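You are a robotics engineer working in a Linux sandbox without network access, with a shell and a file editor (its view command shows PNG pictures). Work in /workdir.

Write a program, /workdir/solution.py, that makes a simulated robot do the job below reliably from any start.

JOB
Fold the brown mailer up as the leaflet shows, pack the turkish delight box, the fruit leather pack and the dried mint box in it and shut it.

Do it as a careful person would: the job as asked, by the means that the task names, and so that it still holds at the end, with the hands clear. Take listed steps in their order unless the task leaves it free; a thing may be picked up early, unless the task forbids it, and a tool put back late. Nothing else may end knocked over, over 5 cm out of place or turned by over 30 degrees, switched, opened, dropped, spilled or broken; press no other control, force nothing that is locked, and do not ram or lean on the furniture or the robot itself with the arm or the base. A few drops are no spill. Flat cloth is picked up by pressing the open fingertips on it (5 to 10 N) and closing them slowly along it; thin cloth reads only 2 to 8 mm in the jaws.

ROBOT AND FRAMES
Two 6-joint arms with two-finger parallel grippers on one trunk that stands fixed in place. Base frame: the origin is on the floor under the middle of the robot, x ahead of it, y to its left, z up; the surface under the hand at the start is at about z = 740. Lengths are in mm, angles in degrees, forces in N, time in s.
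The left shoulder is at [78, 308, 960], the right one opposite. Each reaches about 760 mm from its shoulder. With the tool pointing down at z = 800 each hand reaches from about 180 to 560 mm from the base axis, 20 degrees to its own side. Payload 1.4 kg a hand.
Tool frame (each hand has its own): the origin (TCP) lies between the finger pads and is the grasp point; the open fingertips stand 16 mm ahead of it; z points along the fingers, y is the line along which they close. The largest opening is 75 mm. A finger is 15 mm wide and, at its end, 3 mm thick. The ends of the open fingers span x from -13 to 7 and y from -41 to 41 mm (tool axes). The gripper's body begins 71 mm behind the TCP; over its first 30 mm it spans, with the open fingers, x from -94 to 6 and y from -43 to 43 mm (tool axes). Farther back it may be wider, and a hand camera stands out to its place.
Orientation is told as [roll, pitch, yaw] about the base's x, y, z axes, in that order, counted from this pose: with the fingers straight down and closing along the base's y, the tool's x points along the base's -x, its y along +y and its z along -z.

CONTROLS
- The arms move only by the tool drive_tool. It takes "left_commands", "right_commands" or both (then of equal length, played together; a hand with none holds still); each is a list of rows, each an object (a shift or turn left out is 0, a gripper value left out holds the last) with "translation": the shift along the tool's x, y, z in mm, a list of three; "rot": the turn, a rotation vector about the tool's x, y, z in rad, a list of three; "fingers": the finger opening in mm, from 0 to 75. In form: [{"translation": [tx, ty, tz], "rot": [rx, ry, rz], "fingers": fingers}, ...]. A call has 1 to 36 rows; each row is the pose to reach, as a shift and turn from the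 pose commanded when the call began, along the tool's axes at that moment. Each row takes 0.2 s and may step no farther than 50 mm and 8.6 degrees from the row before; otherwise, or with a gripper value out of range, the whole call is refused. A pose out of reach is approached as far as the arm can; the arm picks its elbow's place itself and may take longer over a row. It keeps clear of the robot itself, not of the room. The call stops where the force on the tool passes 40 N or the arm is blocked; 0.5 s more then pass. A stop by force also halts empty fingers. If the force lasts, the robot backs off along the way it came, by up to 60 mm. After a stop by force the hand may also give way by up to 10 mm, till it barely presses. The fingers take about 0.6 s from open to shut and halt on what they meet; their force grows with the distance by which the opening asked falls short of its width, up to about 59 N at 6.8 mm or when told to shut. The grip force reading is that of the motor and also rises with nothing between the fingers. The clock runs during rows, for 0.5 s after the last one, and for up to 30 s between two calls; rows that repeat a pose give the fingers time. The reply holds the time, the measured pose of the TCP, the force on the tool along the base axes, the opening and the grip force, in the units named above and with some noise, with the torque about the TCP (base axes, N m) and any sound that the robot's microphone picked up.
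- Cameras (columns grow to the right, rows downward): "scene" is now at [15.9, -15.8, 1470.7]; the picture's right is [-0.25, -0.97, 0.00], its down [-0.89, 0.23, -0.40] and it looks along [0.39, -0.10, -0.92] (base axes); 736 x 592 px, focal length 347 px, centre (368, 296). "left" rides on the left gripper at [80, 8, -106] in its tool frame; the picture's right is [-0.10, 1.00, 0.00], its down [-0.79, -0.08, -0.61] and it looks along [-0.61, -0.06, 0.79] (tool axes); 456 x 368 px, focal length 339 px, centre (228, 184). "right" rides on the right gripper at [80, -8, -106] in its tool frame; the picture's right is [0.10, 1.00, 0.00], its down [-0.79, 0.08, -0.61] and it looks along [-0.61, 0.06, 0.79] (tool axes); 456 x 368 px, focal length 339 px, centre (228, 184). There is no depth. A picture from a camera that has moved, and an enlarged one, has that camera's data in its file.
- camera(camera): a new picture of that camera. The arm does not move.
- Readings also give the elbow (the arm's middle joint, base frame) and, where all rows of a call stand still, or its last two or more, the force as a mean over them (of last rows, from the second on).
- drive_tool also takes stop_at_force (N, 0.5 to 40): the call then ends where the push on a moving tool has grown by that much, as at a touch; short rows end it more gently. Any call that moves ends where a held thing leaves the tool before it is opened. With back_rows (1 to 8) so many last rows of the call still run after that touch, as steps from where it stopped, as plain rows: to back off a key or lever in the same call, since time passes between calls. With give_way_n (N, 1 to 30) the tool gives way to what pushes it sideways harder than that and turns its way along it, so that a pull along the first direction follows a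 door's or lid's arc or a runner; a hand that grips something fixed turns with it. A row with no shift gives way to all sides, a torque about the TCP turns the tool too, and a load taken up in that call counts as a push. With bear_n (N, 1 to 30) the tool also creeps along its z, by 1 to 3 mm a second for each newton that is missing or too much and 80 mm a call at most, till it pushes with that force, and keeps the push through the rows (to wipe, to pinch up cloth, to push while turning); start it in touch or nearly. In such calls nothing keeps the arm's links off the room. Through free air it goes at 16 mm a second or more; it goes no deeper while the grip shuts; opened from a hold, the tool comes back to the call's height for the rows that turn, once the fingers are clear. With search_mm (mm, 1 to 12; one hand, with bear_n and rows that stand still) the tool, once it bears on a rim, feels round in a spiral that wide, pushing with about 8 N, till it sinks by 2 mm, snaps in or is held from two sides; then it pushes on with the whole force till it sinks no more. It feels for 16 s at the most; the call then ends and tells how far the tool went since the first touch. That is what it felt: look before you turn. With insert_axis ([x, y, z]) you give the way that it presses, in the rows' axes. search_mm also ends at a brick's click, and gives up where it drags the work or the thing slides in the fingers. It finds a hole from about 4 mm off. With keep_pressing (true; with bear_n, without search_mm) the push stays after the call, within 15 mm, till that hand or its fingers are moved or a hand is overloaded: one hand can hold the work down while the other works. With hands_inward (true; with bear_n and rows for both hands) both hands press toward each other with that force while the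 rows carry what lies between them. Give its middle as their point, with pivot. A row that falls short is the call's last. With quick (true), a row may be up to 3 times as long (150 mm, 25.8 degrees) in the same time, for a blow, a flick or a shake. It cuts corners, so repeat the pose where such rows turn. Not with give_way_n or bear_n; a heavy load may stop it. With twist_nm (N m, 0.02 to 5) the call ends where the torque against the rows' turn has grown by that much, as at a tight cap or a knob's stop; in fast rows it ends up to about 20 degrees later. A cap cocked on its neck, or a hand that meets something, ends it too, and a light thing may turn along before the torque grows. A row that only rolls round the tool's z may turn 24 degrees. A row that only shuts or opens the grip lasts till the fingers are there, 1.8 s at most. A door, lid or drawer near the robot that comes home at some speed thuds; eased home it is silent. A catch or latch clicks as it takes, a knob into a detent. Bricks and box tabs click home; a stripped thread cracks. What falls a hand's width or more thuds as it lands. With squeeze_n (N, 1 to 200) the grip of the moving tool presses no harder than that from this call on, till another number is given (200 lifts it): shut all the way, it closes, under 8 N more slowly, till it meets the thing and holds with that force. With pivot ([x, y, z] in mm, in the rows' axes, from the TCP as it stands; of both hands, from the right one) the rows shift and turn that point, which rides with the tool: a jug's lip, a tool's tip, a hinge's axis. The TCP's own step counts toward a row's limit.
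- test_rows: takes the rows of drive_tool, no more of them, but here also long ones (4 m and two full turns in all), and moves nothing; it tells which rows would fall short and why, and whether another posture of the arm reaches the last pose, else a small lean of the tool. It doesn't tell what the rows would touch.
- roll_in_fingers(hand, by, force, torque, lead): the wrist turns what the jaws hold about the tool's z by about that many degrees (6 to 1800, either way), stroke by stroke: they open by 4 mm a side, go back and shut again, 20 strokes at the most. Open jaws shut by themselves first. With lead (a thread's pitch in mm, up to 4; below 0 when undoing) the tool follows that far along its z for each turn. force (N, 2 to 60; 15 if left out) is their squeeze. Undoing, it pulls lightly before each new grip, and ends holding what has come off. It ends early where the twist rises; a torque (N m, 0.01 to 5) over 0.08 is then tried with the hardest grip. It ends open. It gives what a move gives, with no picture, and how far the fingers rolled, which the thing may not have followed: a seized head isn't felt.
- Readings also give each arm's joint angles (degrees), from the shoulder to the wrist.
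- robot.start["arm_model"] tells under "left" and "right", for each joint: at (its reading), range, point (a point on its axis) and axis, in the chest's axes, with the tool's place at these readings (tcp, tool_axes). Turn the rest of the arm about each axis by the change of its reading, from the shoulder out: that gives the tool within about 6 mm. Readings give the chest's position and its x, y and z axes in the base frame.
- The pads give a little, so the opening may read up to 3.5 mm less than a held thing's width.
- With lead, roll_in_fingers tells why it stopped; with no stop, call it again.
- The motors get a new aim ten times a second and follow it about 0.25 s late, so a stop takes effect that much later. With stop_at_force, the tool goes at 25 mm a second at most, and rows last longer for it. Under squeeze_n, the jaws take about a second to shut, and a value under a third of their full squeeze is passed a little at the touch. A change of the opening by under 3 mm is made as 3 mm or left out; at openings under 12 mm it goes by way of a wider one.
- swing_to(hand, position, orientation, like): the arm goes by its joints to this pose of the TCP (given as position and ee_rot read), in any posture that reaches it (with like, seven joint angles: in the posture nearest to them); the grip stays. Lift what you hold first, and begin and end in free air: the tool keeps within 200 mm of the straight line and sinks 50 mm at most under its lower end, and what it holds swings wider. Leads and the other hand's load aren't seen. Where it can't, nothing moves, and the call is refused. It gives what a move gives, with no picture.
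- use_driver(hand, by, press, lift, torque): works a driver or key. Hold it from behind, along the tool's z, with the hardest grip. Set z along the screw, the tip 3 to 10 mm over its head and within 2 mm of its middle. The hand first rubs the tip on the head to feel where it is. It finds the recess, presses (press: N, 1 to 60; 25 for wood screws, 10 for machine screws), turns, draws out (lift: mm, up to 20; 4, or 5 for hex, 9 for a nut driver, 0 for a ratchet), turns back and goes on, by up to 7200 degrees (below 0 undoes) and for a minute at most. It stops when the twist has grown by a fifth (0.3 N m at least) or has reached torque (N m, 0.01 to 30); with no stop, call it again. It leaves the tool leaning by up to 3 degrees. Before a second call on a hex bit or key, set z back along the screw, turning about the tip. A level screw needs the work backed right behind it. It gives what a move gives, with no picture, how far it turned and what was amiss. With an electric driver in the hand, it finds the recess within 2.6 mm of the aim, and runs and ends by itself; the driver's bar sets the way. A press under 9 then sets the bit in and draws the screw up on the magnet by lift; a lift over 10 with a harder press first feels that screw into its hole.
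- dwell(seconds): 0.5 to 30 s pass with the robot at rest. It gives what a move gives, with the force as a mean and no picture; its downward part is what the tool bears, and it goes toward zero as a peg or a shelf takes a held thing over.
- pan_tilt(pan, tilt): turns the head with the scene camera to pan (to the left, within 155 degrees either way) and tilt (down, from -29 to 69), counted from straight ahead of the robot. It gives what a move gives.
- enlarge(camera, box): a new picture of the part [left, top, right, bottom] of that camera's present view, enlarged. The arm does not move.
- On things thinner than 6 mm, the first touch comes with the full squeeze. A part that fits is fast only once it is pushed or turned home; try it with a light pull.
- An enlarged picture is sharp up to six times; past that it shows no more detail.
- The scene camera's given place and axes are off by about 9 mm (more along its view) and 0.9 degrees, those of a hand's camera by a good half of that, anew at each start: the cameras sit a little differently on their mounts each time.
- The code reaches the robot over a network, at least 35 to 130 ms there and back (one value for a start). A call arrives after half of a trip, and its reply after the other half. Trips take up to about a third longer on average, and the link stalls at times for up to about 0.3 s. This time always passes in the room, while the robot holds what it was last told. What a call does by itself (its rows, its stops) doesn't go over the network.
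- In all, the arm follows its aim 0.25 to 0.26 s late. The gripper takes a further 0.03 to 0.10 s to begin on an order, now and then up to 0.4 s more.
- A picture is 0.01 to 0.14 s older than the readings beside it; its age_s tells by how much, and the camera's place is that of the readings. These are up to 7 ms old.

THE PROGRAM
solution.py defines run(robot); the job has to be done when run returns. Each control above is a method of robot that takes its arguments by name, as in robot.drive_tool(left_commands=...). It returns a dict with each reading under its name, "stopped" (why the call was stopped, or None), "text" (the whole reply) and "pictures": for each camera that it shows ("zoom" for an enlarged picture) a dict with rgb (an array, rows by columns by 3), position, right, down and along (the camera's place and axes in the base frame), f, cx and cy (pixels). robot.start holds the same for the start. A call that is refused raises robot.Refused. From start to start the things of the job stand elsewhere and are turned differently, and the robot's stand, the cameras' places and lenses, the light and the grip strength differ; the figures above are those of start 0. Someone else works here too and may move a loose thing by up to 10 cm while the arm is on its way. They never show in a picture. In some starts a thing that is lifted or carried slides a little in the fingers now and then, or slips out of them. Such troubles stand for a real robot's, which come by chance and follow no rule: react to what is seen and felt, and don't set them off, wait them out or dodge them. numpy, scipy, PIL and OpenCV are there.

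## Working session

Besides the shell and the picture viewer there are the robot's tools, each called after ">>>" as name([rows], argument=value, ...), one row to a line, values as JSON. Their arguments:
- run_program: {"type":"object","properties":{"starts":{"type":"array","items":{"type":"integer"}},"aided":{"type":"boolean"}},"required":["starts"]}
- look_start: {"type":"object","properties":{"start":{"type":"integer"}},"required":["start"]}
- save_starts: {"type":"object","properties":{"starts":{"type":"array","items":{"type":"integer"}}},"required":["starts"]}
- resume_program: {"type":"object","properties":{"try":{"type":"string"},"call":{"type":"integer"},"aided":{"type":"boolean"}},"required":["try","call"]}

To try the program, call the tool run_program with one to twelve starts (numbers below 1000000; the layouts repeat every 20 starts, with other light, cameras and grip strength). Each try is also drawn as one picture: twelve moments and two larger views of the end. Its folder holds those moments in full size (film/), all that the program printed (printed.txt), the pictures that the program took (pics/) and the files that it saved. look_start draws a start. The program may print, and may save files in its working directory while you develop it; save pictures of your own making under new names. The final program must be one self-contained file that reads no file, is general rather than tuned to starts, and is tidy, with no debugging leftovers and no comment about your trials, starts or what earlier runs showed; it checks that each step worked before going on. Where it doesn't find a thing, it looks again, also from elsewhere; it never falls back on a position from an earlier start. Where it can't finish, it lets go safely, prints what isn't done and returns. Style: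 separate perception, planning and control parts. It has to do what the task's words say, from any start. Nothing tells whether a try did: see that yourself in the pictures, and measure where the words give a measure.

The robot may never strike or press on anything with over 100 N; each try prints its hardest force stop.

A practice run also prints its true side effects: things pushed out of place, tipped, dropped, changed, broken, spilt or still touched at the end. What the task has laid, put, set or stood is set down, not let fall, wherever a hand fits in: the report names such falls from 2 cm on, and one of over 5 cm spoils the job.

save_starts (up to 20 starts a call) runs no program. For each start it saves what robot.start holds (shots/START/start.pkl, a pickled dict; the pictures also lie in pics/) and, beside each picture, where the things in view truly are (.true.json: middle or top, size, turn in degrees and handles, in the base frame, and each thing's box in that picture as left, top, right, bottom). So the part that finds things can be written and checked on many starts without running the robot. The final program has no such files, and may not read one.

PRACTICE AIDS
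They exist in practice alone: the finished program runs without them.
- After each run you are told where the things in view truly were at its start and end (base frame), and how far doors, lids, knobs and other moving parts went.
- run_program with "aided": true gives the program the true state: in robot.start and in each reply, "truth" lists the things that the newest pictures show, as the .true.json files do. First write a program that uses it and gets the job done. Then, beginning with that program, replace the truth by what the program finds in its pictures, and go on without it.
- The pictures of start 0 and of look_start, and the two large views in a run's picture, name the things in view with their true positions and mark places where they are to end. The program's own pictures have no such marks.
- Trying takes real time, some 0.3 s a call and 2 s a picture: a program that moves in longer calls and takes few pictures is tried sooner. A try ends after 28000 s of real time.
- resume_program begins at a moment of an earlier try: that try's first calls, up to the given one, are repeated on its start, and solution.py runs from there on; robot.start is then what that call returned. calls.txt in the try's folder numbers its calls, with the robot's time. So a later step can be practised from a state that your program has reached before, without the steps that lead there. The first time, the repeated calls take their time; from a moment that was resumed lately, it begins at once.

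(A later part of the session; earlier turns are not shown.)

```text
truly, at the start (base frame, mm): brown mailer middle [266.0, -143.0, 741.0], turned -72.0 degrees; turkish delight box middle [329.0, 318.0, 751.0], turned -157.0 degrees; brown mailer inside top [270.0, -142.0, 743.0], turned -72.0 degrees; fruit leather pack middle [278.0, 196.0, 749.0], turned 72.0 degrees; dried mint box middle [401.0, 159.0, 749.0], turned 147.0 degrees; brown mailer left outer wall middle [228.0, -23.0, 741.0], turned to -0.0 degrees (shut 90.0, open 0.0); brown mailer left back ear middle [314.0, -7.0, 741.0], turned to 0.0 degrees (shut 90.0, open 0.0); brown mailer left wall top middle [217.0, 11.0, 741.0], turned to 0.0 degrees (shut 90.0, open 0.0); brown mailer back wall middle [351.0, -116.0, 741.0], turned to -0.0 degrees (shut 90.0, open 0.0); brown mailer left inner wall middle [206.0, 44.0, 741.0], turned to 0.0 degrees (shut 90.0, open 0.0); brown mailer left lid wing middle [402.0, 12.0, 741.0], turned to 0.0 degrees (shut 90.0, open 0.0); brown mailer front wall middle [182.0, -171.0, 741.0], turned to 0.0 degrees (shut 90.0, open 0.0); brown mailer lid middle [434.0, -89.0, 741.0], turned to -0.0 degrees (shut 90.0, open 0.0); brown mailer right back ear middle [385.0, -226.0, 741.0], turned to 0.0 degrees (shut 90.0, open 0.0); brown mailer right outer wall middle [305.0, -263.0, 741.0], turned to -0.0 degrees (shut 90.0, open 0.0); brown mailer right front ear middle [218.0, -280.0, 741.0], turned to -0.0 degrees (shut 90.0, open 0.0)
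truly, at the end (base frame, mm): dried mint box middle [395.0, 10.0, 792.0], turned -92.0 degrees; brown mailer right wall top middle [384.0, -88.0, 807.0], turned to 78.0 degrees (shut 90.0, open 0.0); brown mailer left wall top middle [389.0, 92.0, 807.0], turned to 79.8 degrees (shut 90.0, open 0.0); brown mailer right outer wall middle [384.0, -92.0, 774.0], turned to 89.7 degrees (shut 90.0, open 0.0); brown mailer right inner wall middle [384.0, -85.0, 776.0], turned to 101.2 degrees (shut 90.0, open 0.0); brown mailer right lid wing middle [386.0, -76.0, 780.0], turned to 99.2 degrees (shut 90.0, open 0.0); brown mailer left outer wall middle [389.0, 95.0, 774.0], turned to 89.7 degrees (shut 90.0, open 0.0); brown mailer left inner wall middle [389.0, 88.0, 776.0], turned to 99.4 degrees (shut 90.0, open 0.0); brown mailer left lid wing middle [390.0, 80.0, 780.0], turned to 99.4 degrees (shut 90.0, open 0.0); brown mailer lid middle [387.0, 2.0, 804.0], turned to 91.5 degrees (shut 90.0, open 0.0); brown mailer back wall middle [443.0, 0.0, 774.0], turned to 90.9 degrees (shut 90.0, open 0.0); brown mailer tuck flap middle [333.0, 3.0, 773.0], turned to 88.1 degrees (shut 90.0, open 0.0); brown mailer front wall middle [330.0, 3.0, 774.0], turned to 89.3 degrees (shut 90.0, open 0.0); mailer leaflet middle [777.0, -92.0, 873.0], turned -82.0 degrees
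truly, parts that move: brown mailer left outer wall turns from 90 (shut) to 0 (open) degrees: -0 at the start, -5.8 to 90.5 on the way, 89.7 at the end; brown mailer left back ear turns from 90 (shut) to 0 (open) degrees: 0 at the start, 0 to 121.9 on the way, 89.5 at the end; brown mailer left wall top turns from 90 (shut) to 0 (open) degrees: 0 at the start, 0 to 82.6 on the way, 79.8 at the end; brown mailer back wall turns from 90 (shut) to 0 (open) degrees: -0 at the start, -3.9 to 91.2 on the way, 90.9 at the end; brown mailer left inner wall turns from 90 (shut) to 0 (open) degrees: 0 at the start, 0 to 124.4 on the way, 99.4 at the end; brown mailer left lid wing turns from 90 (shut) to 0 (open) degrees: 0 at the start, 0 to 172 on the way, 99.4 at the end; brown mailer front wall turns from 90 (shut) to 0 (open) degrees: 0 at the start, 0 to 150 on the way, 89.3 at the end; brown mailer lid turns from 90 (shut) to 0 (open) degrees: -0 at the start, -22.1 to 91.5 on the way, 91.5 at the end
REACHED 19 t=1389

start 124: the program ran to its end; ended at 1413 s after 597 calls; force stops 0; side effects: none; picture: runs/106_start124/film.png
truly, at the start (base frame, mm): brown mailer middle [312.0, -175.0, 741.0], turned -127.0 degrees; turkish delight box middle [341.0, 176.0, 751.0], turned -136.0 degrees; brown mailer inside top [315.0, -178.0, 743.0], turned -127.0 degrees; fruit leather pack middle [511.0, 46.0, 749.0], turned -30.0 degrees; dried mint box middle [500.0, 186.0, 749.0], turned -21.0 degrees; brown mailer front wall middle [241.0, -122.0, 741.0], turned to 0.0 degrees (shut 90.0, open 0.0); brown mailer back wall middle [383.0, -230.0, 741.0], turned to -0.0 degrees (shut 90.0, open 0.0); brown mailer right outer wall middle [235.0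, -276.0, 741.0], turned to -0.0 degrees (shut 90.0, open 0.0); brown mailer right front ear middle [172.0, -214.0, 741.0], turned to -0.0 degrees (shut 90.0, open 0.0); brown mailer left outer wall middle [388.0, -75.0, 741.0], turned to -0.0 degrees (shut 90.0, open 0.0); brown mailer left front ear middle [312.0, -31.0, 741.0], turned to -0.0 degrees (shut 90.0, open 0.0); brown mailer right back ear middle [312.0, -320.0, 741.0], turned to 0.0 degrees (shut 90.0, open 0.0); brown mailer right wall top middle [214.0, -304.0, 741.0], turned to 0.0 degrees (shut 90.0, open 0.0); brown mailer left back ear middle [451.0, -137.0, 741.0], turned to 0.0 degrees (shut 90.0, open 0.0); brown mailer left wall top middle [410.0, -47.0, 741.0], turned to 0.0 degrees (shut 90.0, open 0.0); brown mailer right inner wall middle [192.0, -332.0, 741.0], turned to 0.0 degrees (shut 90.0, open 0.0)
truly, at the end (base frame, mm): dried mint box middle [391.0, 2.0, 792.0], turned 91.0 degrees; brown mailer right wall top middle [384.0, -98.0, 807.0], turned to 79.3 degrees (shut 90.0, open 0.0); brown mailer left wall top middle [384.0, 82.0, 807.0], turned to 82.1 degrees (shut 90.0, open 0.0); brown mailer right outer wall middle [384.0, -102.0, 774.0], turned to 89.7 degrees (shut 90.0, open 0.0); brown mailer left outer wall middle [384.0, 85.0, 774.0], turned to 89.6 degrees (shut 90.0, open 0.0); brown mailer right inner wall middle [384.0, -95.0, 776.0], turned to 100.0 degrees (shut 90.0, open 0.0); brown mailer left inner wall middle [384.0, 78.0, 775.0], turned to 97.2 degrees (shut 90.0, open 0.0); brown mailer right lid wing middle [385.0, -86.0, 780.0], turned to 99.5 degrees (shut 90.0, open 0.0); brown mailer left lid wing middle [386.0, 70.0, 781.0], turned to 99.6 degrees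 (shut 90.0, open 0.0); brown mailer lid middle [385.0, -8.0, 804.0], turned to 91.3 degrees (shut 90.0, open 0.0); brown mailer front wall middle [327.0, -8.0, 774.0], turned to 89.3 degrees (shut 90.0, open 0.0); brown mailer tuck flap middle [330.0, -8.0, 773.0], turned to 88.3 degrees (shut 90.0, open 0.0); brown mailer back wall middle [440.0, -8.0, 774.0], turned to 91.1 degrees (shut 90.0, open 0.0); mailer leaflet middle [780.0, -164.0, 873.0], turned -72.0 degrees
truly, parts that move: brown mailer front wall turns from 90 (shut) to 0 (open) degrees: 0 at the start, 0 to 147.1 on the way, 89.3 at the end; brown mailer back wall turns from 90 (shut) to 0 (open) degrees: -0 at the start, -10.8 to 91.2 on the way, 91.1 at the end; brown mailer right outer wall turns from 90 (shut) to 0 (open) degrees: -0 at the start, -0 to 90.5 on the way, 89.7 at the end; brown mailer right front ear turns from 90 (shut) to 0 (open) degrees: -0 at the start, -24.2 to 137.8 on the way, 89.5 at the end; brown mailer left outer wall turns from 90 (shut) to 0 (open) degrees: -0 at the start, -4.2 to 90.5 on the way, 89.6 at the end; brown mailer left front ear turns from 90 (shut) to 0 (open) degrees: -0 at the start, -24.2 to 137.4 on the way, 89.5 at the end; brown mailer right back ear turns from 90 (shut) to 0 (open) degrees: 0 at the start, 0 to 122.9 on the way, 89.5 at the end; brown mailer right wall top turns from 90 (shut) to 0 (open) degrees: 0 at the start, -0.1 to 80.7 on the way, 79.3 at the end
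REACHED 19 t=1413
```

```bash
cd /workdir && ls runs | tail -15 && wc -l src/* && cat dev/log.sh && cat mk.sh && cat dev/patch.py
```

```text
105_start107
105_start108
105_start109
106_start110
106_start111
106_start112
106_start113
106_start114
106_start115
106_start116
106_start117
106_start118
106_start119
106_start123
106_start124
    86 src/a_geometry.py
   101 src/b_mailer.py
   236 src/c_control.py
   519 src/d_perception.py
   294 src/e_planning.py
   692 src/f_job.py
  1928 total
#!/bin/bash
# log.sh run from-step [to-step]
sed -n "/^$2 /,/^$((${3:-99}+1)) /p" runs/$1/log.txt | sed 's/approach:[0-9]*<//; s/<fold_front_wall:[0-9]*//; s/; the commanded pose.*//; s/ [lr][wib][twe]=\(7[89]\|8[0-9]\|9[0-9]\|100\)\b//g' | grep -v 'err \[[^]]*\] *$' | cut -c1-${W:-170}
#!/bin/bash
# mk.sh                                   : the final program
# mk.sh first last trust retry [try[:first[:last]] ...] : with the development overlay; resumes from those tries' states
cd /workdir; cat src/*.py > solution.py
if [ -n "$1" ]; then
 cat dev/overlay.py >> solution.py; echo "FIRST, LAST, TRUST, RETRY, AWAY = $1, $2, '$3', $4, ${AWAY:-0}" >> solution.py
 echo "STATES = {}" >> solution.py
 for a in "${@:5}"; do IFS=: read t f l <<< "$a"; f=${f:-$1}; l=${l:-$2}
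  s=$(ls runs/$t/state${f}_*.txt | head -1); n=${s##*_}; n=${n%.txt}
  tm=$(python3 -c "
import re,sys
for x in open('runs/$t/calls.txt'):
    m=re.findall(r'[\d.]+',x)
    if m and m[0]=='$n': print([y for y in m[1:] if '.' in y][0].rstrip('.')); break")
  echo "STATES[$tm] = $f, $l, b'$(cat $s)'" >> solution.py; echo "resume runs/$t call $n (t=$tm)"; done
 [ -f dev/patch.py ] && cat dev/patch.py >> solution.py
fi
python3 -m py_compile solution.py
_sc0 = Job.scoop_in_air
def _sc(self, grasp, bend, height):
    mv = self.arms.move; k = [0]
    def move(paths, *a, **o):
        mv(paths, *a, **o); k[0] += 1
        if 'inner' in grasp.panel and k[0] in (1, 3):
            R = self.eyes.robot; self.eyes.close_up(self.box.at(0, 0, 40), 260); m = R.T['brown mailer']; t = R.T['brown mailer ' + grasp.panel]
            print('   scoop', k[0], 'z', m['centre'][2], 'tilt', m['tilt'], 'panel', np.array(t['centre']) - m['centre'], 'fresh' * (t['name'] in R.new), 'anchor', self.box.local(self.arms.pose(self.anchor)[0]))
    self.arms.move = move
    try: return _sc0(self, grasp, bend, height)
    finally: del self.arms.move
Job.scoop_in_air = _sc
```

```bash
cd /workdir && cat src/f_job.py
```

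```text
# =================================================================== the job

Step = namedtuple('Step', 'name action arguments panels', defaults=((), ()))


class Job:
    """The steps of the job. Each can start from whatever a failed try of it has left."""

    def __init__(self, robot):
        self.arms = Arms(robot)
        self.eyes = Eyes(robot, self.arms)
        self.box = self.table = self.places = self.anchor = None
        self.items, self.packed = {}, []

    def steps(self):
        return [Step('find the things', self.survey),
                Step('put the things aside', self.clear_table),
                Step('slide the blank within reach', self.slide_blank),
                Step('match the hands to the camera', self.calibrate),
                Step('fold the front wall', self.fold_front_wall, (), ['front wall']),
                *[Step('fold the %s %s' % (hand, ear), fold, [hand], ['front wall', hand + ' ' + ear])
                  for hand in HANDS for ear, fold in (('front ear', self.fold_front_ear), ('back ear', self.fold_back_ear))],
                *[Step('%s the %s side' % (verb, hand), fold, [hand], [hand + ' outer wall', hand + ' inner wall', *more])
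                  for hand, wall in (('right', ['back wall']), ('left', []))
                  for verb, fold, more in (('crease', self.crease_side, []), ('lock', self.lock_side, wall))],
                *[Step('pack the ' + item.name, self.pack, [item]) for item in ITEMS],
                *[Step('fold the %s wing' % hand, self.fold_wing, [hand], ['lid', hand + ' lid wing']) for hand in HANDS],
                Step('fold the tuck flap', self.fold_flap, ['right'], ['lid', 'tuck flap']),
                Step('shut the lid', self.shut_lid, ['right'], ['lid', 'tuck flap'])]

    def attempt(self, step):
        """Try a step up to four times, after a failure from how its panels are then seen to stand. Tell whether it got done."""
        for again in range(4):
            try:
                if again and step.panels:
                    self.look(*step.panels, span=120)
                step.action(*step.arguments)
                return True
            except Failure as failure:
                print('Could not %s: %s.' % (step.name, failure))
                self.clear_hands()
        return False

    # ------------------------------------------------------------ basic moves

    def look(self, *panels, span=24, otherwise=()):
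        """See where the mailer is, and how the named panels and a standing lid and its flap are bent."""
        spans = {'lid': 9, 'tuck flap': 12} if self.box.angle('back wall') > 70 else {}
        self.box = self.eyes.mailer(self.box, {**spans, **dict.fromkeys(panels, span)}, otherwise, loose=not self.anchor)
        return self.box

    def expect(self, name, low, high=180):
        if not low <= self.box.angle(name) <= high:
            raise Failure('the %s stands at %.0f degrees' % (name, self.box.angle(name)))

    def travel(self, hand, *ways, **options):
        """Through free air."""
        self.arms.move({hand: self.arms.swing(hand, *ways)}, rest=1, **options)
        self.arms.settle(hand)

    def approach(self, hand, ways):
        """Go through ways(mailer) to just short of the mailer, and follow it if it has been moved meanwhile."""
        for _ in range(3):
            before = self.box
            self.travel(hand, *ways(before), squeeze_n=200)
            if self.anchor or self.look().distance(before) < 8:
                return
            self.withdraw(hand)
        raise Failure('the mailer does not keep its place')

    def withdraw(self, *hands):
        """Up and out to the side of the mailer, in front of its lid."""
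        paths = {}
        for hand in hands:
            goal = self.arms.goal[hand]
            u, v, z = self.box.local(goal.tip)
            above = self.box.way((u, v, max(z, 125)), goal.rot)
            aside = self.box.way((SIDE[hand] * max(SIDE[hand] * u, 150), min(v, -20), max(z, 135)), goal.rot)
            paths[hand] = [above, aside] + self.arms.swing(hand, stand_by(self.box, hand), start=aside)
        self.arms.move(paths)

    def park(self, *hands):
        self.arms.move({hand: self.arms.swing(hand, parked(self.arms.linkage[hand])) for hand in hands})

    def release(self, hand, gap=26, off=None):
        tip, rot = self.arms.pose(hand)
        away = tip + (-55 * rot[:, 2] if off is None else off)
        self.arms.move({hand: [Way(tip, rot, 0), Way(tip, rot, gap), Way(tip, rot, gap), Way(away, rot, gap)]}, step=15, squeeze_n=200)

    def let_go(self, hand):
        """Open the hand where it is, and take it up and out of the mailer."""
        tip, rot = self.arms.pose(hand)
        gap, back = min(75, self.arms.width(hand) + 22), tip - 30 * rot[:, 2] + 30 * UP
        if tip[2] < TABLE + 260:
            self.arms.move({hand: [Way(tip, rot, gap)]}, rest=2, squeeze_n=200)
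            self.arms.move({hand: [Way(back, rot, gap), Way(vec(*back[:2], max(back[2], TABLE + 125)), rot, gap)]}, step=15)
            if self.box and self.box.angle('back wall') > 22 and abs(self.box.local(back)[0]) < 200:
                self.withdraw(hand)

    def clear_hands(self):
        """Take both hands away, the one that holds the mailer last."""
        hands, self.anchor = sorted(HANDS, key=lambda hand: hand == self.anchor), None
        for hand in hands:
            for _ in range(3):
                try:
                    self.let_go(hand)
                    self.park(hand)
                    break
                except Failure as failure:
                    print('The %s hand is held up: %s.' % (hand, failure))

    def pinches(self, hand):
        return .8 < self.arms.width(hand) < 5

    def check_pinch(self, hand):
        if not self.pinches(hand):
            raise Failure('the %s hand has missed the card' % hand)

    def pinch(self, grasp, bend=None, down=3, gap=34, from_edge=False):
        """Take a standing panel between the fingers, along the tool or square to the panel's edge."""
        hand = grasp.hand

        def astride(box, distance):
            way = grasp.way(box.bent(bend or {}), gap)
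            return way._replace(tip=grasp.way(box).tip + distance * (grasp.outward(box) if from_edge else -way.rot[:, 2]))
        for _ in range(2):
            self.approach(hand, lambda box: [astride(box, 75), astride(box, 45)])
            held = self.box.bent(bend or {})
            self.arms.move({hand: [astride(self.box, 0), grasp.way(held), grasp.way(held, down=down)]}, step=15, rest=1)
            if self.pinches(hand):
                self.box = held
                return
            self.release(hand, gap, astride(self.box, 60).tip - astride(self.box, 0).tip)
            self.withdraw(hand)
            self.look(PANELS[grasp.panel].parent, grasp.panel, span=60)
        raise Failure('the %s hand has missed the %s' % (hand, grasp.panel))

    def carry(self, grasp, bend, down, count=6, place=None):
        """Bend a held panel about its crease, pressing that on the table. The mailer may be slid to a place meanwhile."""
        goal = self.box.bent(bend).put((place or self.box).pose)
        self.arms.move({grasp.hand: [grasp.way(state, down=down) for state in self.box.towards(goal, count)]}, step=20)
        self.box = goal

    def steady(self, down=8, against=np.zeros(3)):
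        """The way of the hand that holds the mailer, while it bears a push."""
        return self.arms.goal[self.anchor]._replace(force=-down * UP - against)

    def hold(self, hand, place):
        """Hold the mailer down by its front wall, at about this place."""
        grasp = grasp_for(hand, 'anchor')
        if self.anchor != hand:
            self.unhold()
            self.pinch(grasp, down=8, from_edge=True)
            self.anchor = hand
            self.look()
        for _ in range(3):
            if self.box.distance(place) > 20:
                self.drag(grasp, place)
                self.look()

    def drag(self, grasp, place):
        """Bring the mailer to a place by its front wall, which is raised a little meanwhile."""
        route = drag_route(self.table, self.box, self.box.put(place.pose))
        self.arms.move({grasp.hand: [grasp.way(state.put(state.pose, 8), down=-1) for state in route]
                        + [grasp.way(route[-1], down=8)]}, step=15, rest=1)
        self.check_pinch(grasp.hand)
        self.box = route[-1]

    def unhold(self):
        hand, self.anchor = self.anchor, None
        if hand:
            self.release(hand, off=60 * UP)
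            self.withdraw(hand)
            self.look('front wall', span=9)

    def pin(self, hand, place, lean, down):
        """Hold the mailer down with the shut fingers on its base."""
        self.approach(hand, lambda box: [pin_way(box, hand, place, lean, height) for height in (130, 20)])
        self.arms.move({hand: [pin_way(self.box, hand, place, lean, 0, force) for force in (0, down)]}, step=10)
        self.anchor = hand

    def unpin(self):
        hand, self.anchor = self.anchor, None
        way = self.arms.goal[hand]._replace(force=0 * UP)
        self.arms.move({hand: [way, way._replace(tip=way.tip - 130 * way.rot[:, 2])]}, step=25)
        self.withdraw(hand)

    def scoop_in_air(self, grasp, bend, height):
        """With the mailer lifted by its front wall, pinch a panel that lay flat; then set the mailer down again."""
        hand, rest, lifted = grasp.hand, self.steady(), self.box.put(self.box.pose, height)
        near, enter, close, grasp = scoop_ways(grasp, lifted, lifted.bent(bend), 22, 64, 14)
        self.arms.move({self.anchor: [rest._replace(tip=rest.tip + 58 * UP, force=UP)]}, step=20)
        try:
            self.travel(hand, *near, squeeze_n=200)
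            self.arms.move({hand: enter}, step=7)
            self.arms.move({hand: close}, step=8, rest=2)
            self.check_pinch(hand)
            self.box = self.box.bent(bend)
            self.arms.move({self.anchor: [rest], hand: [grasp.way(self.box, down=3)]}, step=20)
        except Failure:
            self.release(hand)
            self.arms.move({self.anchor: [rest]}, step=15)
            raise
        return grasp

    # ------------------------------------------------------------ the things

    def others(self, item):
        return [block(other, self.items[other.name]) for other in ITEMS if other.name in self.items and other is not item]

    def take(self, item):
        """Grip an item that lies on the table. Gives the hand, the item's pose and the tool's lean."""
        for again in range(6):
            if again:
                self.park(*HANDS)
                self.items[item.name] = self.eyes.item(item)
            hand = 'left' if self.items[item.name][1] > -100 else 'right'
            for _ in range(4):
                plan = item_grasp(self.arms.linkage[hand], self.table, self.items[item.name])
                if plan is None:
                    self.pull_nearer(hand, item)
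                    break
                pose, lean = plan
                self.travel(hand, item_way(pose, lean, 60))
                seen = find_item(self.eyes.from_hand(hand), item)
                if seen is None:
                    break
                seen[2] = pose[2] + wrapped(seen[2] - pose[2], 180)
                self.items[item.name] = seen
                if np.abs(seen - pose).max() < 12:
                    if self.grip(hand, item, seen, lean):
                        return hand, seen, lean
                    break
        raise Failure('the %s cannot be taken' % item.name)

    def grip(self, hand, item, pose, lean):
        width = item.size[1]
        gap = np.clip(width + 2 * (finger_room(item, pose, self.others(item)) - 9), width + 12, 75)
        self.arms.move({hand: [item_way(pose, lean, 40, gap), item_way(pose, lean, 1, gap), item_way(pose, lean, 1, gap, 4)]}, step=12, rest=1)
        height = self.arms.pose(hand)[0][2] - TABLE + 4
        self.arms.move({hand: [item_way(pose, lean, height, gap), item_way(pose, lean, height, 0)]}, rest=5, squeeze_n=12)
        if -6 < self.arms.width(hand) - width < 4:
            return True
        self.arms.move({hand: [item_way(pose, lean, height, 75), item_way(pose, lean, 80, 75)]}, step=20)
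        return False

    def pull_nearer(self, hand, item):
        """Draw an item that is out of the jaws' reach toward the shoulder, with a fingertip on it."""
        linkage, top = self.arms.linkage[hand], vec(*self.items[item.name][:2], TABLE + item.size[2])
        pull = unit((vec(380, -150 * SIDE[hand], 0) - top) * (1, 1, 0))
        self.travel(hand, pressing(linkage, top + 50 * UP))
        self.arms.move({hand: [pressing(linkage, top), pressing(linkage, top, 4)]}, step=10, rest=1)
        self.arms.move({hand: [pressing(linkage, top + d * pull, 4, 1.5 * pull) for d in (40, 80, 120)]
                        + [pressing(linkage, top + 120 * pull + 70 * UP)]}, step=15)

    def check_held(self, hand, item):
        if self.arms.width(hand) < item.size[1] - 10:
            raise Failure('the %s has slipped out of the fingers' % item.name)

    def set_down(self, hand, item, way):
        """Lower a held item until it bears on what is below it, and let go."""
        self.arms.move({hand: [way._replace(tip=way.tip + 15 * UP)]}, step=15)
        self.check_held(hand, item)
        self.arms.move({hand: [way, way._replace(force=-3 * UP)]}, step=6, rest=1)
        gap = self.arms.width(hand) + 9
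        way = way._replace(tip=vec(*way.tip[:2], self.arms.pose(hand)[0][2]), grip=gap)
        self.arms.move({hand: [way]}, rest=2)
        self.arms.move({hand: [way._replace(tip=way.tip - 40 * way.rot[:, 2])]}, step=15)

    @contextmanager
    def holding(self, item):
        """Lift an item. If what follows fails while it is still in the fingers, put it back."""
        hand, pose, lean = self.take(item)
        try:
            self.arms.move({hand: [item_way(pose, lean, 55, 0)]}, step=20)
            yield hand, lean
        except Failure:
            if self.arms.goal[hand].grip == 0 and self.arms.width(hand) > item.size[1] - 10:
                tip, rot = self.arms.pose(hand)
                self.travel(hand, Way(vec(*tip[:2], TABLE + 100), rot, 0), item_way(pose, lean, 100, 0))
                self.set_down(hand, item, item_way(pose, lean, 4, 0))
            raise

    def survey(self):
        self.park(*HANDS)
        self.box = self.eyes.level_head(self.eyes.blank())
        self.items = {item.name: self.eyes.item(item) for item in ITEMS}
        view = self.eyes.head
        self.table = Table(view, footprint(self.box) + [view.at_height(view.project(corners), TABLE) for corners in self.others(None)])
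        self.places = work_places(self.table)

    def clear_table(self):
        """Move the items that lie where the blank will be folded."""
        busy, moved = busy_area(self.table, self.box, self.places), []
        for _ in range(2 * len(ITEMS) + 1):
< truncated lines 298-402 >
...((0, 24), (30, 24), (70, 0))]}, step=20, squeeze_n=200)
        self.box = box.bent({'front wall': .635 * box.angle('front wall') + 9})
        return held

    def lift_front_wall(self, grasp):
        """Raise the front wall with a finger behind its edge, and pinch it. The other hand pins the base."""
        hand = grasp.hand

        def pinned(ways, **options):
            self.arms.move({hand: ways, self.anchor: [self.steady(21, way.force * (1, 1, 0)) for way in ways]}, **options)
        self.pin(OTHER[hand], (20, -15), (25, 0), 21)
        near, (low, _), _ = lift_ways(grasp, self.look())
        self.travel(hand, *near)
        self.arms.move({hand: [low, low._replace(force=-3 * UP)]}, step=6, rest=1)
        _, enter, rise = lift_ways(grasp, self.box.put(self.box.pose, np.clip(self.arms.pose(hand)[0][2] - low.tip[2] + 2.5, 0, 6)))
        self.arms.move({hand: enter}, step=6, rest=1)
        pinned(rise, step=8)
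        self.box = self.box.bent({'front wall': 80})
        shut = grasp.way(self.box)._replace(force=rise[-1].force)
        pinned([shut] * 3 + [shut._replace(grip=13)] * 4 + [shut, grasp.way(self.box, down=5)], step=8, rest=2)
        self.check_pinch(hand)
        self.unpin()

    def overfold(self, grasp):
        """Bend the upright front wall on to about 147 degrees. For the last of that it pivots in a light grip."""
        hand = grasp.hand

        def height():
            return self.arms.pose(hand)[0][2] - TABLE - CARD / 2
        radius = height()
        self.carry(grasp, {'front wall': 128}, 10)
        way = self.arms.goal[hand]
        self.arms.move({hand: [way]}, rest=3, squeeze_n=12)
        for angle, down in zip(np.linspace(131, 176, 16), np.linspace(10, 25, 16)):
            self.arms.move({hand: [grasp.way(self.box.bent({'front wall': angle}), down=down)._replace(rot=way.rot)]}, step=8)
            if height() < radius * sin(147):
                break
        self.arms.wait(6)
        self.arms.move({hand: [way]}, step=8)
        self.carry(grasp, {'front wall': 92}, 2, count=4)

    def fold_front_wall(self):
        """Stand the front wall up, and fold it far enough past square that it springs back to upright."""
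        hand = 'right' if self.places.front.origin[1] < 0 else 'left'
        grasp = grasp_for(hand, 'front wall')
        if self.box.angle('front wall') < 13:
            self.slide_blank(30)
            self.lever_front_wall(hand)
            if not any(self.lever_front_wall(hand) for _ in range(3)):
                raise Failure('the front wall slips off the finger')
            self.withdraw(hand)
        if self.box.angle('front wall') < 50:
            self.lift_front_wall(grasp)
        else:
            self.pinch(grasp, from_edge=True)
        self.carry(grasp, {'front wall': 90}, 6, count=1)
        self.drag(grasp, self.places.ears.put(self.places.ears.pose - (10, 0, 0)))
        self.overfold(grasp)
        self.release(hand, 30)
        self.withdraw(hand)
        self.box = self.box.bent({'front wall': 86, 'left front ear': -10, 'right front ear': -10})
        self.look('front wall', 'left front ear', 'right front ear')
        self.expect('front wall', 78, 100)

    def fold_front_ear(self, hand):
        grasp = grasp_for(hand, 'front ear')
        self.hold(OTHER[hand], self.places.ears)
        self.pinch(grasp, {grasp.panel: max(24, self.box.angle(grasp.panel))}, gap=54)
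        self.carry(grasp, {grasp.panel: 139}, 1, count=10)
        self.arms.wait(6)
        self.carry(grasp, {grasp.panel: 85}, 1, count=4)
        self.release(hand)
        self.withdraw(hand)
        self.look(grasp.panel)
        self.expect(grasp.panel, 68, 102)

    def fold_back_ear(self, hand):
        grasp = grasp_for(hand, 'back ear')
        self.hold(OTHER[hand], self.places.ears)
        grasp = self.scoop_in_air(grasp, {grasp.panel: max(55, self.box.angle(grasp.panel))}, 34)
        self.carry(grasp, {grasp.panel: 122}, 4)
        self.arms.wait(6)
        self.carry(grasp, {grasp.panel: 72}, 2, count=4)
        self.release(hand)
        self.withdraw(hand)
        self.look(grasp.panel)
        self.expect(grasp.panel, 58, 102)

    def crease_side(self, hand):
        """Bend the outer and the inner wall so that they stay half up."""
        grasp, outer, inner = grasp_for(hand, 'side'), hand + ' outer wall', hand + ' inner wall'
        self.hold(OTHER[hand], self.places.sides if self.box.angle('back wall') > 70 else self.places.ears)
        if self.box.angle(outer) < 22:
            self.box = side_bent(self.box, hand, 0, np.clip(self.box.angle(inner) / 2, 0, 15))
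            grasp = self.scoop_in_air(grasp, side_bent(self.box, hand, 5, 44).angles, 50)
        else:
            self.pinch(grasp, down=0, from_edge=True)

        def lead(*stages):
            stages = np.concatenate([np.linspace(a, b, 7)[1:] for a, b in zip(stages, stages[1:])])
            self.arms.move({hand: [grasp.way(side_bent(self.box, hand, a, b))._replace(force=push * inward(self.box, hand, a)) for a, b, push in stages],
                            self.anchor: [self.steady(8, push * inward(self.box, hand, a)) for a, _, push in stages]}, step=20)
        lead((self.box.angle(outer), self.box.angle(inner), .8), (90, 8, 2.4))
        self.arms.wait(5)
        lead((90, 8, 2.4), (45, 72, 0))
        self.arms.wait(3)
        lead((45, 72, 0), (48, 42, 0))
        self.release(hand)
        self.withdraw(hand)
        self.box = side_bent(self.box, hand, 49, 34)
        self.look(outer, inner, span=30)
        self.expect(outer, 28)
        self.expect(inner, 18)

    def raise_back_wall(self, hand):
        """Stand the back wall up by its ear, and keep hold of that. The other hand pins the base meanwhile."""
        other, ear = OTHER[hand], hand + ' back ear'
        self.unhold()
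        self.pin(other, (25, 0), (12, 12), 6)
        if self.box.angle('back wall') < 22:
            grasp, rest = grasp_for(hand, 'low back wall'), self.box.angle(ear)
            grasp = grasp._replace(slant=grasp.slant + SIDE[hand] * max(0, 340 - self.box.origin[0]) / 3.5)
            self.pinch(grasp)
            self.carry(grasp, {ear: 90}, 3, count=1)
            self.carry(grasp, {'back wall': 68}, 4)
            self.arms.wait(5)
            self.carry(grasp, {'back wall': 35, ear: rest}, 2, count=4)
            self.release(hand, 30)
        grasp = grasp_for(hand, 'high back wall')
        self.pinch(grasp, {ear: max(80, self.box.angle(ear))})
        self.unpin()
        self.anchor = hand
        self.carry(grasp, {ear: 90}, 3, count=1)
        if self.box.distance(self.places.sides) > 20:
            self.carry(grasp, {'back wall': 66}, 3, count=3)
            self.carry(grasp, {'back wall': 76}, 1, place=self.places.sides)
            self.arms.catch_up(hand)
            self.look()
        self.carry(grasp, {'back wall': 86}, 6)
        self.look()

    def roll_side(self, hand):
        """Roll a creased side over the ears and press it down. Gives the number of tabs that were heard to click home."""
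        near, rise, squeeze = roll_ways(self.box, hand)
        self.travel(hand, *near, squeeze_n=200)
        self.arms.move({hand: rise}, step=12)
        self.arms.move({hand: squeeze}, step=8, rest=8)
        clicks = self.arms.sounds.count('click')
        if 6 < self.arms.width(hand) < 13:
            tip, rot = self.arms.pose(hand)
            self.arms.move({hand: [Way(tip, rot, 13), Way(tip - 7 * UP, rot, 13, -8 * UP, PALM)]}, step=5, rest=2)
            clicks += self.arms.sounds.count('click')
            for press, grip in ((14, 13), (14, 0), (23, 0), (28, 0), (32, 0)):
                self.arms.move({hand: [Way(self.arms.pose(hand)[0], rot, grip, -press * UP, PALM)]}, step=10, rest=5, may_stop=True, squeeze_n=3)
                clicks += self.arms.sounds.count('click')
                if clicks >= 2 and press > 14:
                    break
            self.arms.move({hand: [Way(*self.arms.pose(hand), 0, 0 * UP, PALM)]}, step=30, may_stop=True)
        self.release(hand, max(24, self.arms.width(hand) + 14), 55 * UP)
        self.arms.move({hand: [self.box.way((SIDE[hand] * 100, 0, 115), upright(self.box, hand, 15, 25))]})
        self.withdraw(hand)
        return clicks

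    def lock_side(self, hand):
        """Roll a side until both its tabs are home. The other hand holds the back wall up, or else the mailer down."""
        other, outer, clicks = OTHER[hand], hand + ' outer wall', 0
        first = self.box.angle(other + ' wall top') < 70
        locked = {**side_angles(hand, 90, 90, 90), hand + ' front ear': 90, hand + ' back ear': 90}
        sprung = {**side_angles(hand, 52, 35, 65), **{hand + ear: self.box.angle(hand + ear) for ear in (' front ear', ' back ear')}}
        if first:
            self.raise_back_wall(other)
        else:
            self.hold(other, self.places.sides)
        for _ in range(5):
            try:
                clicks += self.roll_side(hand)
            except Failure as failure:
                print('Could not roll the %s side: %s.' % (hand, failure))
                self.let_go(hand)
            if clicks >= 2:
                break
            self.box = self.box.bent(sprung)
            self.look(outer, span=14, otherwise=[locked] * clicks)
        else:
            raise Failure('the tabs of the %s side have not clicked home' % hand)
        if first:
            self.anchor = None
            self.release(other, 24, 70 * UP)
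            self.withdraw(other)
        self.box = self.box.bent({**locked, 'front wall': 89, 'back wall': 88 if first else 90, other + ' back ear': 75 if first else 90})
        self.look(outer, span=14, otherwise=[sprung])
        self.expect(outer, 78)
        self.box = self.box.bent({outer: 90})

    # ------------------------------------------------------------ the lid

    def fold_wing(self, hand):
        """Bend a wing by its tip, then squeeze it flat on the lid, so that it stays a little past square."""
        grasp = grasp_for(hand, 'wing')
        wing = grasp.panel
        self.hold(OTHER[hand], self.places.lid)
        self.arms.move({self.anchor: [self.steady(12)]})
        self.look(wing, span=12)
        if self.box.angle(wing) < 55:
            self.pinch(grasp, down=0, gap=50)
            self.carry(grasp, {wing: 15, 'lid': 4}, 2, count=1)
            self.carry(grasp, {wing: 120}, 2, count=7)
            self.arms.wait(4)
            self.carry(grasp, {wing: 70, 'lid': 3}, 0, count=2)
            self.release(hand, 30)
            box = self.look(wing, span=12)
            self.arms.move({hand: [grasp.way(box.bent({wing: 35}), 40, back=65)]})
        box = self.box
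        self.travel(hand, wing_way(box, hand, 75, 42, 14, 200), wing_way(box, hand, 40, 42, 14), squeeze_n=200)
        sweep = [wing_way(box, hand, out, front, rear, push=push) for out, front, rear, push in ((12, 40, 8, 0), (-10, 38, 4, 2.5), (-28, 28, 2, 3))]
        for way in sweep:
            self.arms.move({hand: [way], self.anchor: [self.steady(12, way.force)]}, step=12)
        self.arms.move({hand: [wing_way(box, hand, -28, 3, -3)], self.anchor: [self.steady(12)]}, step=8, rest=3)
        self.arms.wait(3)
        self.arms.move({hand: [wing_way(box, hand, *place) for place in ((-26, 20, 4), (-10, 40, 10), (30, 40, 20), (80, 40, 20, 200))]}, step=15)
        self.withdraw(hand)
        self.box = box.bent({wing: 100})
        self.look(wing)
        self.expect(wing, 88)

    def fold_flap(self, hand):
        grasp = grasp_for(hand, 'flap')
        self.hold(OTHER[hand], self.places.lid)
        self.arms.move({self.anchor: [self.steady(12)]})
        box = self.look()
        way = grasp.way(box, 50)
        self.travel(hand, way._replace(tip=way.tip + 55 * grasp.outward(box) - 20 * way.rot[:, 2]), squeeze_n=200)
        self.arms.move({hand: [way, grasp.way(box)]}, step=15, rest=2)
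        self.check_pinch(hand)
        self.carry(grasp, {'tuck flap': 60, 'lid': -16}, 2, count=4)
        self.carry(grasp, {'tuck flap': 118, 'lid': -30}, 4, count=4)
        self.arms.wait(5)
        self.carry(grasp, {'tuck flap': 70, 'lid': -5}, 2, count=5)
        self.carry(grasp, {'tuck flap': 64, 'lid': 14}, 2, count=2)
        self.arms.wait(3)
        self.carry(grasp, {'lid': 2}, 1, count=1)
        self.release(hand, 30)
        self.withdraw(hand)
        self.look('tuck flap')
        self.expect('tuck flap', 45)

    def tuck_flap(self, hand):
        """Bend the flap under between the fingers, and lead it down behind the front wall."""
        lid, flap = self.box.angle('lid'), self.box.angle('tuck flap')
        self.approach(hand, lambda box: [corner_way(box, hand, lid, flap, 16, lift)._replace(force=0 * UP) for lift in (70, 35)])
        box, lids = self.box, lid + max(0, 22 - lid) * vec(.15, .3, .5, 1)
        self.arms.move({hand: [corner_way(box, hand, lid, flap, 16)]}, step=12)
        self.arms.move({hand: [corner_way(box, hand, *stage) for stage in ((lids[0], min(flap + 17, 92), 14), (lids[1], 92, 12), (lids[1], 92, 2))]}, step=8)
        self.arms.move({hand: [corner_way(box, hand, *stage, squeezed=True) for stage in ((lids[2], 104), (lids[3], 116))]}, step=8)
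        if self.arms.width(hand) > self.arms.goal[hand].grip + 6:
            raise Failure('the tuck flap has not bent under')
        for angle in (34, 46, 54, 60, 66):
            if angle > lid:
                self.arms.move({hand: [corner_way(box, hand, angle, 116, squeezed=True)]}, step=8)
        self.arms.move({hand: [lid_way(box, hand, 67, 26, 56, 4), lid_way(box, hand, 70, 5, 66, 4)]}, step=8)

    def shut_lid(self, hand):
        """Tuck the flap in and press the lid home."""
        self.unhold()
        if self.look().distance(self.places.lid) > 30 and self.box.angle('lid') < 30:
            self.hold(OTHER[hand], self.places.lid)
            self.unhold()
        if self.box.angle('lid') < 64:
            self.tuck_flap(hand)
        else:
            self.approach(hand, lambda box: [lid_way(box, hand, box.angle('lid'), 0, 66, lift=lift) for lift in (70, 25)])
        box = self.box
        self.arms.move({hand: [lid_way(box, hand, angle, 0, 66, press) for angle, press in ((80, 6), (90, 8), (90, 14))]}, step=6, rest=2)
        self.arms.wait(4)
        self.arms.move({hand: [lid_way(box, hand, 90, 0, 66, press, lift) for press, lift in ((3, 0), (0, 10), (0, 25), (0, 80))]}, step=6)
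        self.box = box.bent({'lid': 90, 'tuck flap': 90})
        self.withdraw(hand)
        self.arms.wait(5)
        self.look(otherwise=[{'lid': angle, 'tuck flap': 62} for angle in (12, 28, 44, 60, 72)])
        self.expect('lid', 81)


def run(robot):
    job = Job(robot)
    steps = job.steps()
    for number, step in enumerate(steps):
        if not job.attempt(step):
            print('Not done: %s.' % '; '.join(step.name for step in steps[number:]))
            return
    job.park(*HANDS)
    print('The mailer is folded, packed and shut.')
```

```bash
cd /workdir && sed -n 296,404p src/f_job.py
```

```text
        busy, moved = busy_area(self.table, self.box, self.places), []
        for _ in range(2 * len(ITEMS) + 1):
            self.items = {item.name: self.eyes.item(item) for item in ITEMS}
            in_the_way = [item for item in ITEMS if sample(busy, cells(block(item, self.items[item.name]))).min() < (0 if item.name in moved else 15) + 1]
            if not in_the_way:
                return
            item = min(in_the_way, key=lambda i: self.items[i.name][0] - 10 * min(25, finger_room(i, self.items[i.name], self.others(i))))
            with self.holding(item) as (hand, lean):
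                place = resting_place(self.arms.linkage[hand], self.table, busy, self.others(item), item, lean)
                self.travel(hand, item_way(place, lean, 55, 0))
                self.set_down(hand, item, item_way(place, lean, 4, 0))
            self.arms.move({hand: [item_way(place, lean, 90, None)]})
            self.park(hand)
            moved.append(item.name)
        raise Failure('some things are still in the way')

    def pack(self, item):
        """Lay an item into the box, on top of those before it."""
        floor = CARD + sum(other.size[2] for other in self.packed)

        def is_inside():
            pose = find_item(self.eyes.close_up(self.box.at(0, 10, 90), 250), item, TABLE + floor)
            return pose is not None and (np.abs(self.box.local((*pose[:2], TABLE))[:2]) < (75, 50)).all()

        def way(u, v, z, grip=0):
            rot = item_way((0, 0, self.box.yaw + 90 - 90 * SIDE[hand]), lean).rot
            return self.box.way((u * SIDE[hand], v, z), turn(self.box.axes[:, 0], 12) @ rot, grip)
        self.unhold()
        if self.look().distance(self.places.lid) > 45:
            self.hold('right', self.places.lid)
            self.unhold()
        if not is_inside():
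            with self.holding(item) as (hand, lean):
                self.travel(hand, way(240, -20, 100))
                self.look()
                self.check_held(hand, item)
                self.travel(hand, way(130, -20, 100), way(0, -12, 100))
                self.set_down(hand, item, way(0, 6, floor + 9))
            self.arms.move({hand: [way(0, -15, 115, None), way(240, -20, 120, 75)]}, step=25)
            if not is_inside():
                raise Failure('the %s is not seen in the box' % item.name)
        self.packed.append(item)
        del self.items[item.name]

    # ------------------------------------------------------------ the blank

    def slide_blank(self, tolerance=22):
        goal, linkage = self.places.front, self.arms.linkage
        for _ in range(6):
            self.box = self.box.put(self.eyes.blank().pose)
            if self.box.distance(goal) < tolerance:
                return
            route = drag_route(self.table, self.box, goal)
            spots = drag_points(linkage, self.table, [self.box] + route)
            if len(spots) == 1:
                route = [self.box.put((*state.pose[:2], self.box.yaw)) for state in route[:len(route) // 2 + 1]]

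            def ways(box, height, down=0.):
                return {hand: pressing(linkage[hand], box.at(*spot) + height * UP, down) for hand, spot in spots.items()}
            self.arms.move({hand: self.arms.swing(hand, way) for hand, way in ways(self.box, 50).items()})
            if self.box.distance(self.look()) < 20:
                self.arms.move({hand: [way, way._replace(force=-8 * UP)] for hand, way in ways(self.box, 0).items()}, step=12, rest=1)
                self.arms.move({hand: [pressing(linkage[hand], b.at(*spot), 8, 3 * unit(b.at(*spot) - a.at(*spot)))
                                       for a, b in zip([self.box] + route, route)] for hand, spot in spots.items()}, step=12, rest=2)
                self.arms.catch_up(*spots)
                self.arms.move({hand: [pressing(linkage[hand], self.arms.pose(hand)[0] + height * UP) for height in (0, 70)] for hand in spots}, step=15)
            self.park(*spots)
        raise Failure('the blank does not follow the fingers')

    def calibrate(self):
        """Learn the arms' errors from how their cameras see the flat blank."""
        self.slide_blank(40)
        self.box = self.eyes.level_head(self.box)
        for hand in HANDS:
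            self.eyes.sightings[hand].clear()
            for way in sighting_ways(self.arms.linkage[hand], self.table, self.box):
                self.travel(hand, way)
                self.arms.recalibrate(hand, self.eyes.sight_blank(hand, self.box))
            self.park(hand)
            if len(self.eyes.sightings[hand]) < 5:
                raise Failure('the %s camera does not see the blank well' % hand)
        if self.box.distance(self.look()) > 3:
            raise Failure('the blank was moved meanwhile')

    def lever_front_wall(self, hand):
        """Bend the front wall's edge off the table: one finger pins the base, the other presses on the edge, and the hand rocks.

        Tells whether the edge stayed on the finger to the end."""
        u, away = SIDE[hand] * 25, vec(0, 1, 0)
        self.approach(hand, lambda box: [lever_way(box, hand, (u, -128, z), 1, rock, 75) for z, rock in ((70, 0), (30, -6))])
        box = self.box

        def outer_finger():
            tip, rot = self.arms.pose(hand)
            return min((box.local(tip + d * self.arms.width(hand) / 2 * rot[:, 1]) for d in (-1, 1)), key=lambda p: p[1])

        def pressed(rock, grip, both=False):
            return lever_way(box, hand, pivot, -1, rock, grip, 2.5 * away - 21 * UP, both)
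        self.arms.move({hand: [lever_way(box, hand, (u, -128, 2), 1, -6, 75, force) for force in (0 * UP, -2 * UP)]}, step=6)
        self.arms.move({hand: [lever_way(box, hand, (u, -119, outer_finger()[2]), 1, -6, 75, 1.5 * away - 2 * UP)]}, step=6)
        edge = outer_finger()
        pivot = edge + 75 * away + CARD * UP
        self.arms.move({hand: [lever_way(box, hand, edge, 1, -2, 75, -4 * UP), pressed(-2, 75, True)]}, step=12)
        self.arms.move({hand: [pressed(-2, 50, True)]}, rest=1, squeeze_n=7)
        self.arms.move({hand: [pressed(0, 50), pressed(24, 50)]}, step=15, rest=4, may_stop=True)
        held = self.arms.width(hand) > 56
        self.arms.move({hand: [lever_way(box, hand, pivot + z * UP, -1, rock, 75) for z, rock in ((0, 24), (30, 24), (70, 0))]}, step=20, squeeze_n=200)
        self.box = box.bent({'front wall': .635 * box.angle('front wall') + 9})
        return held
```

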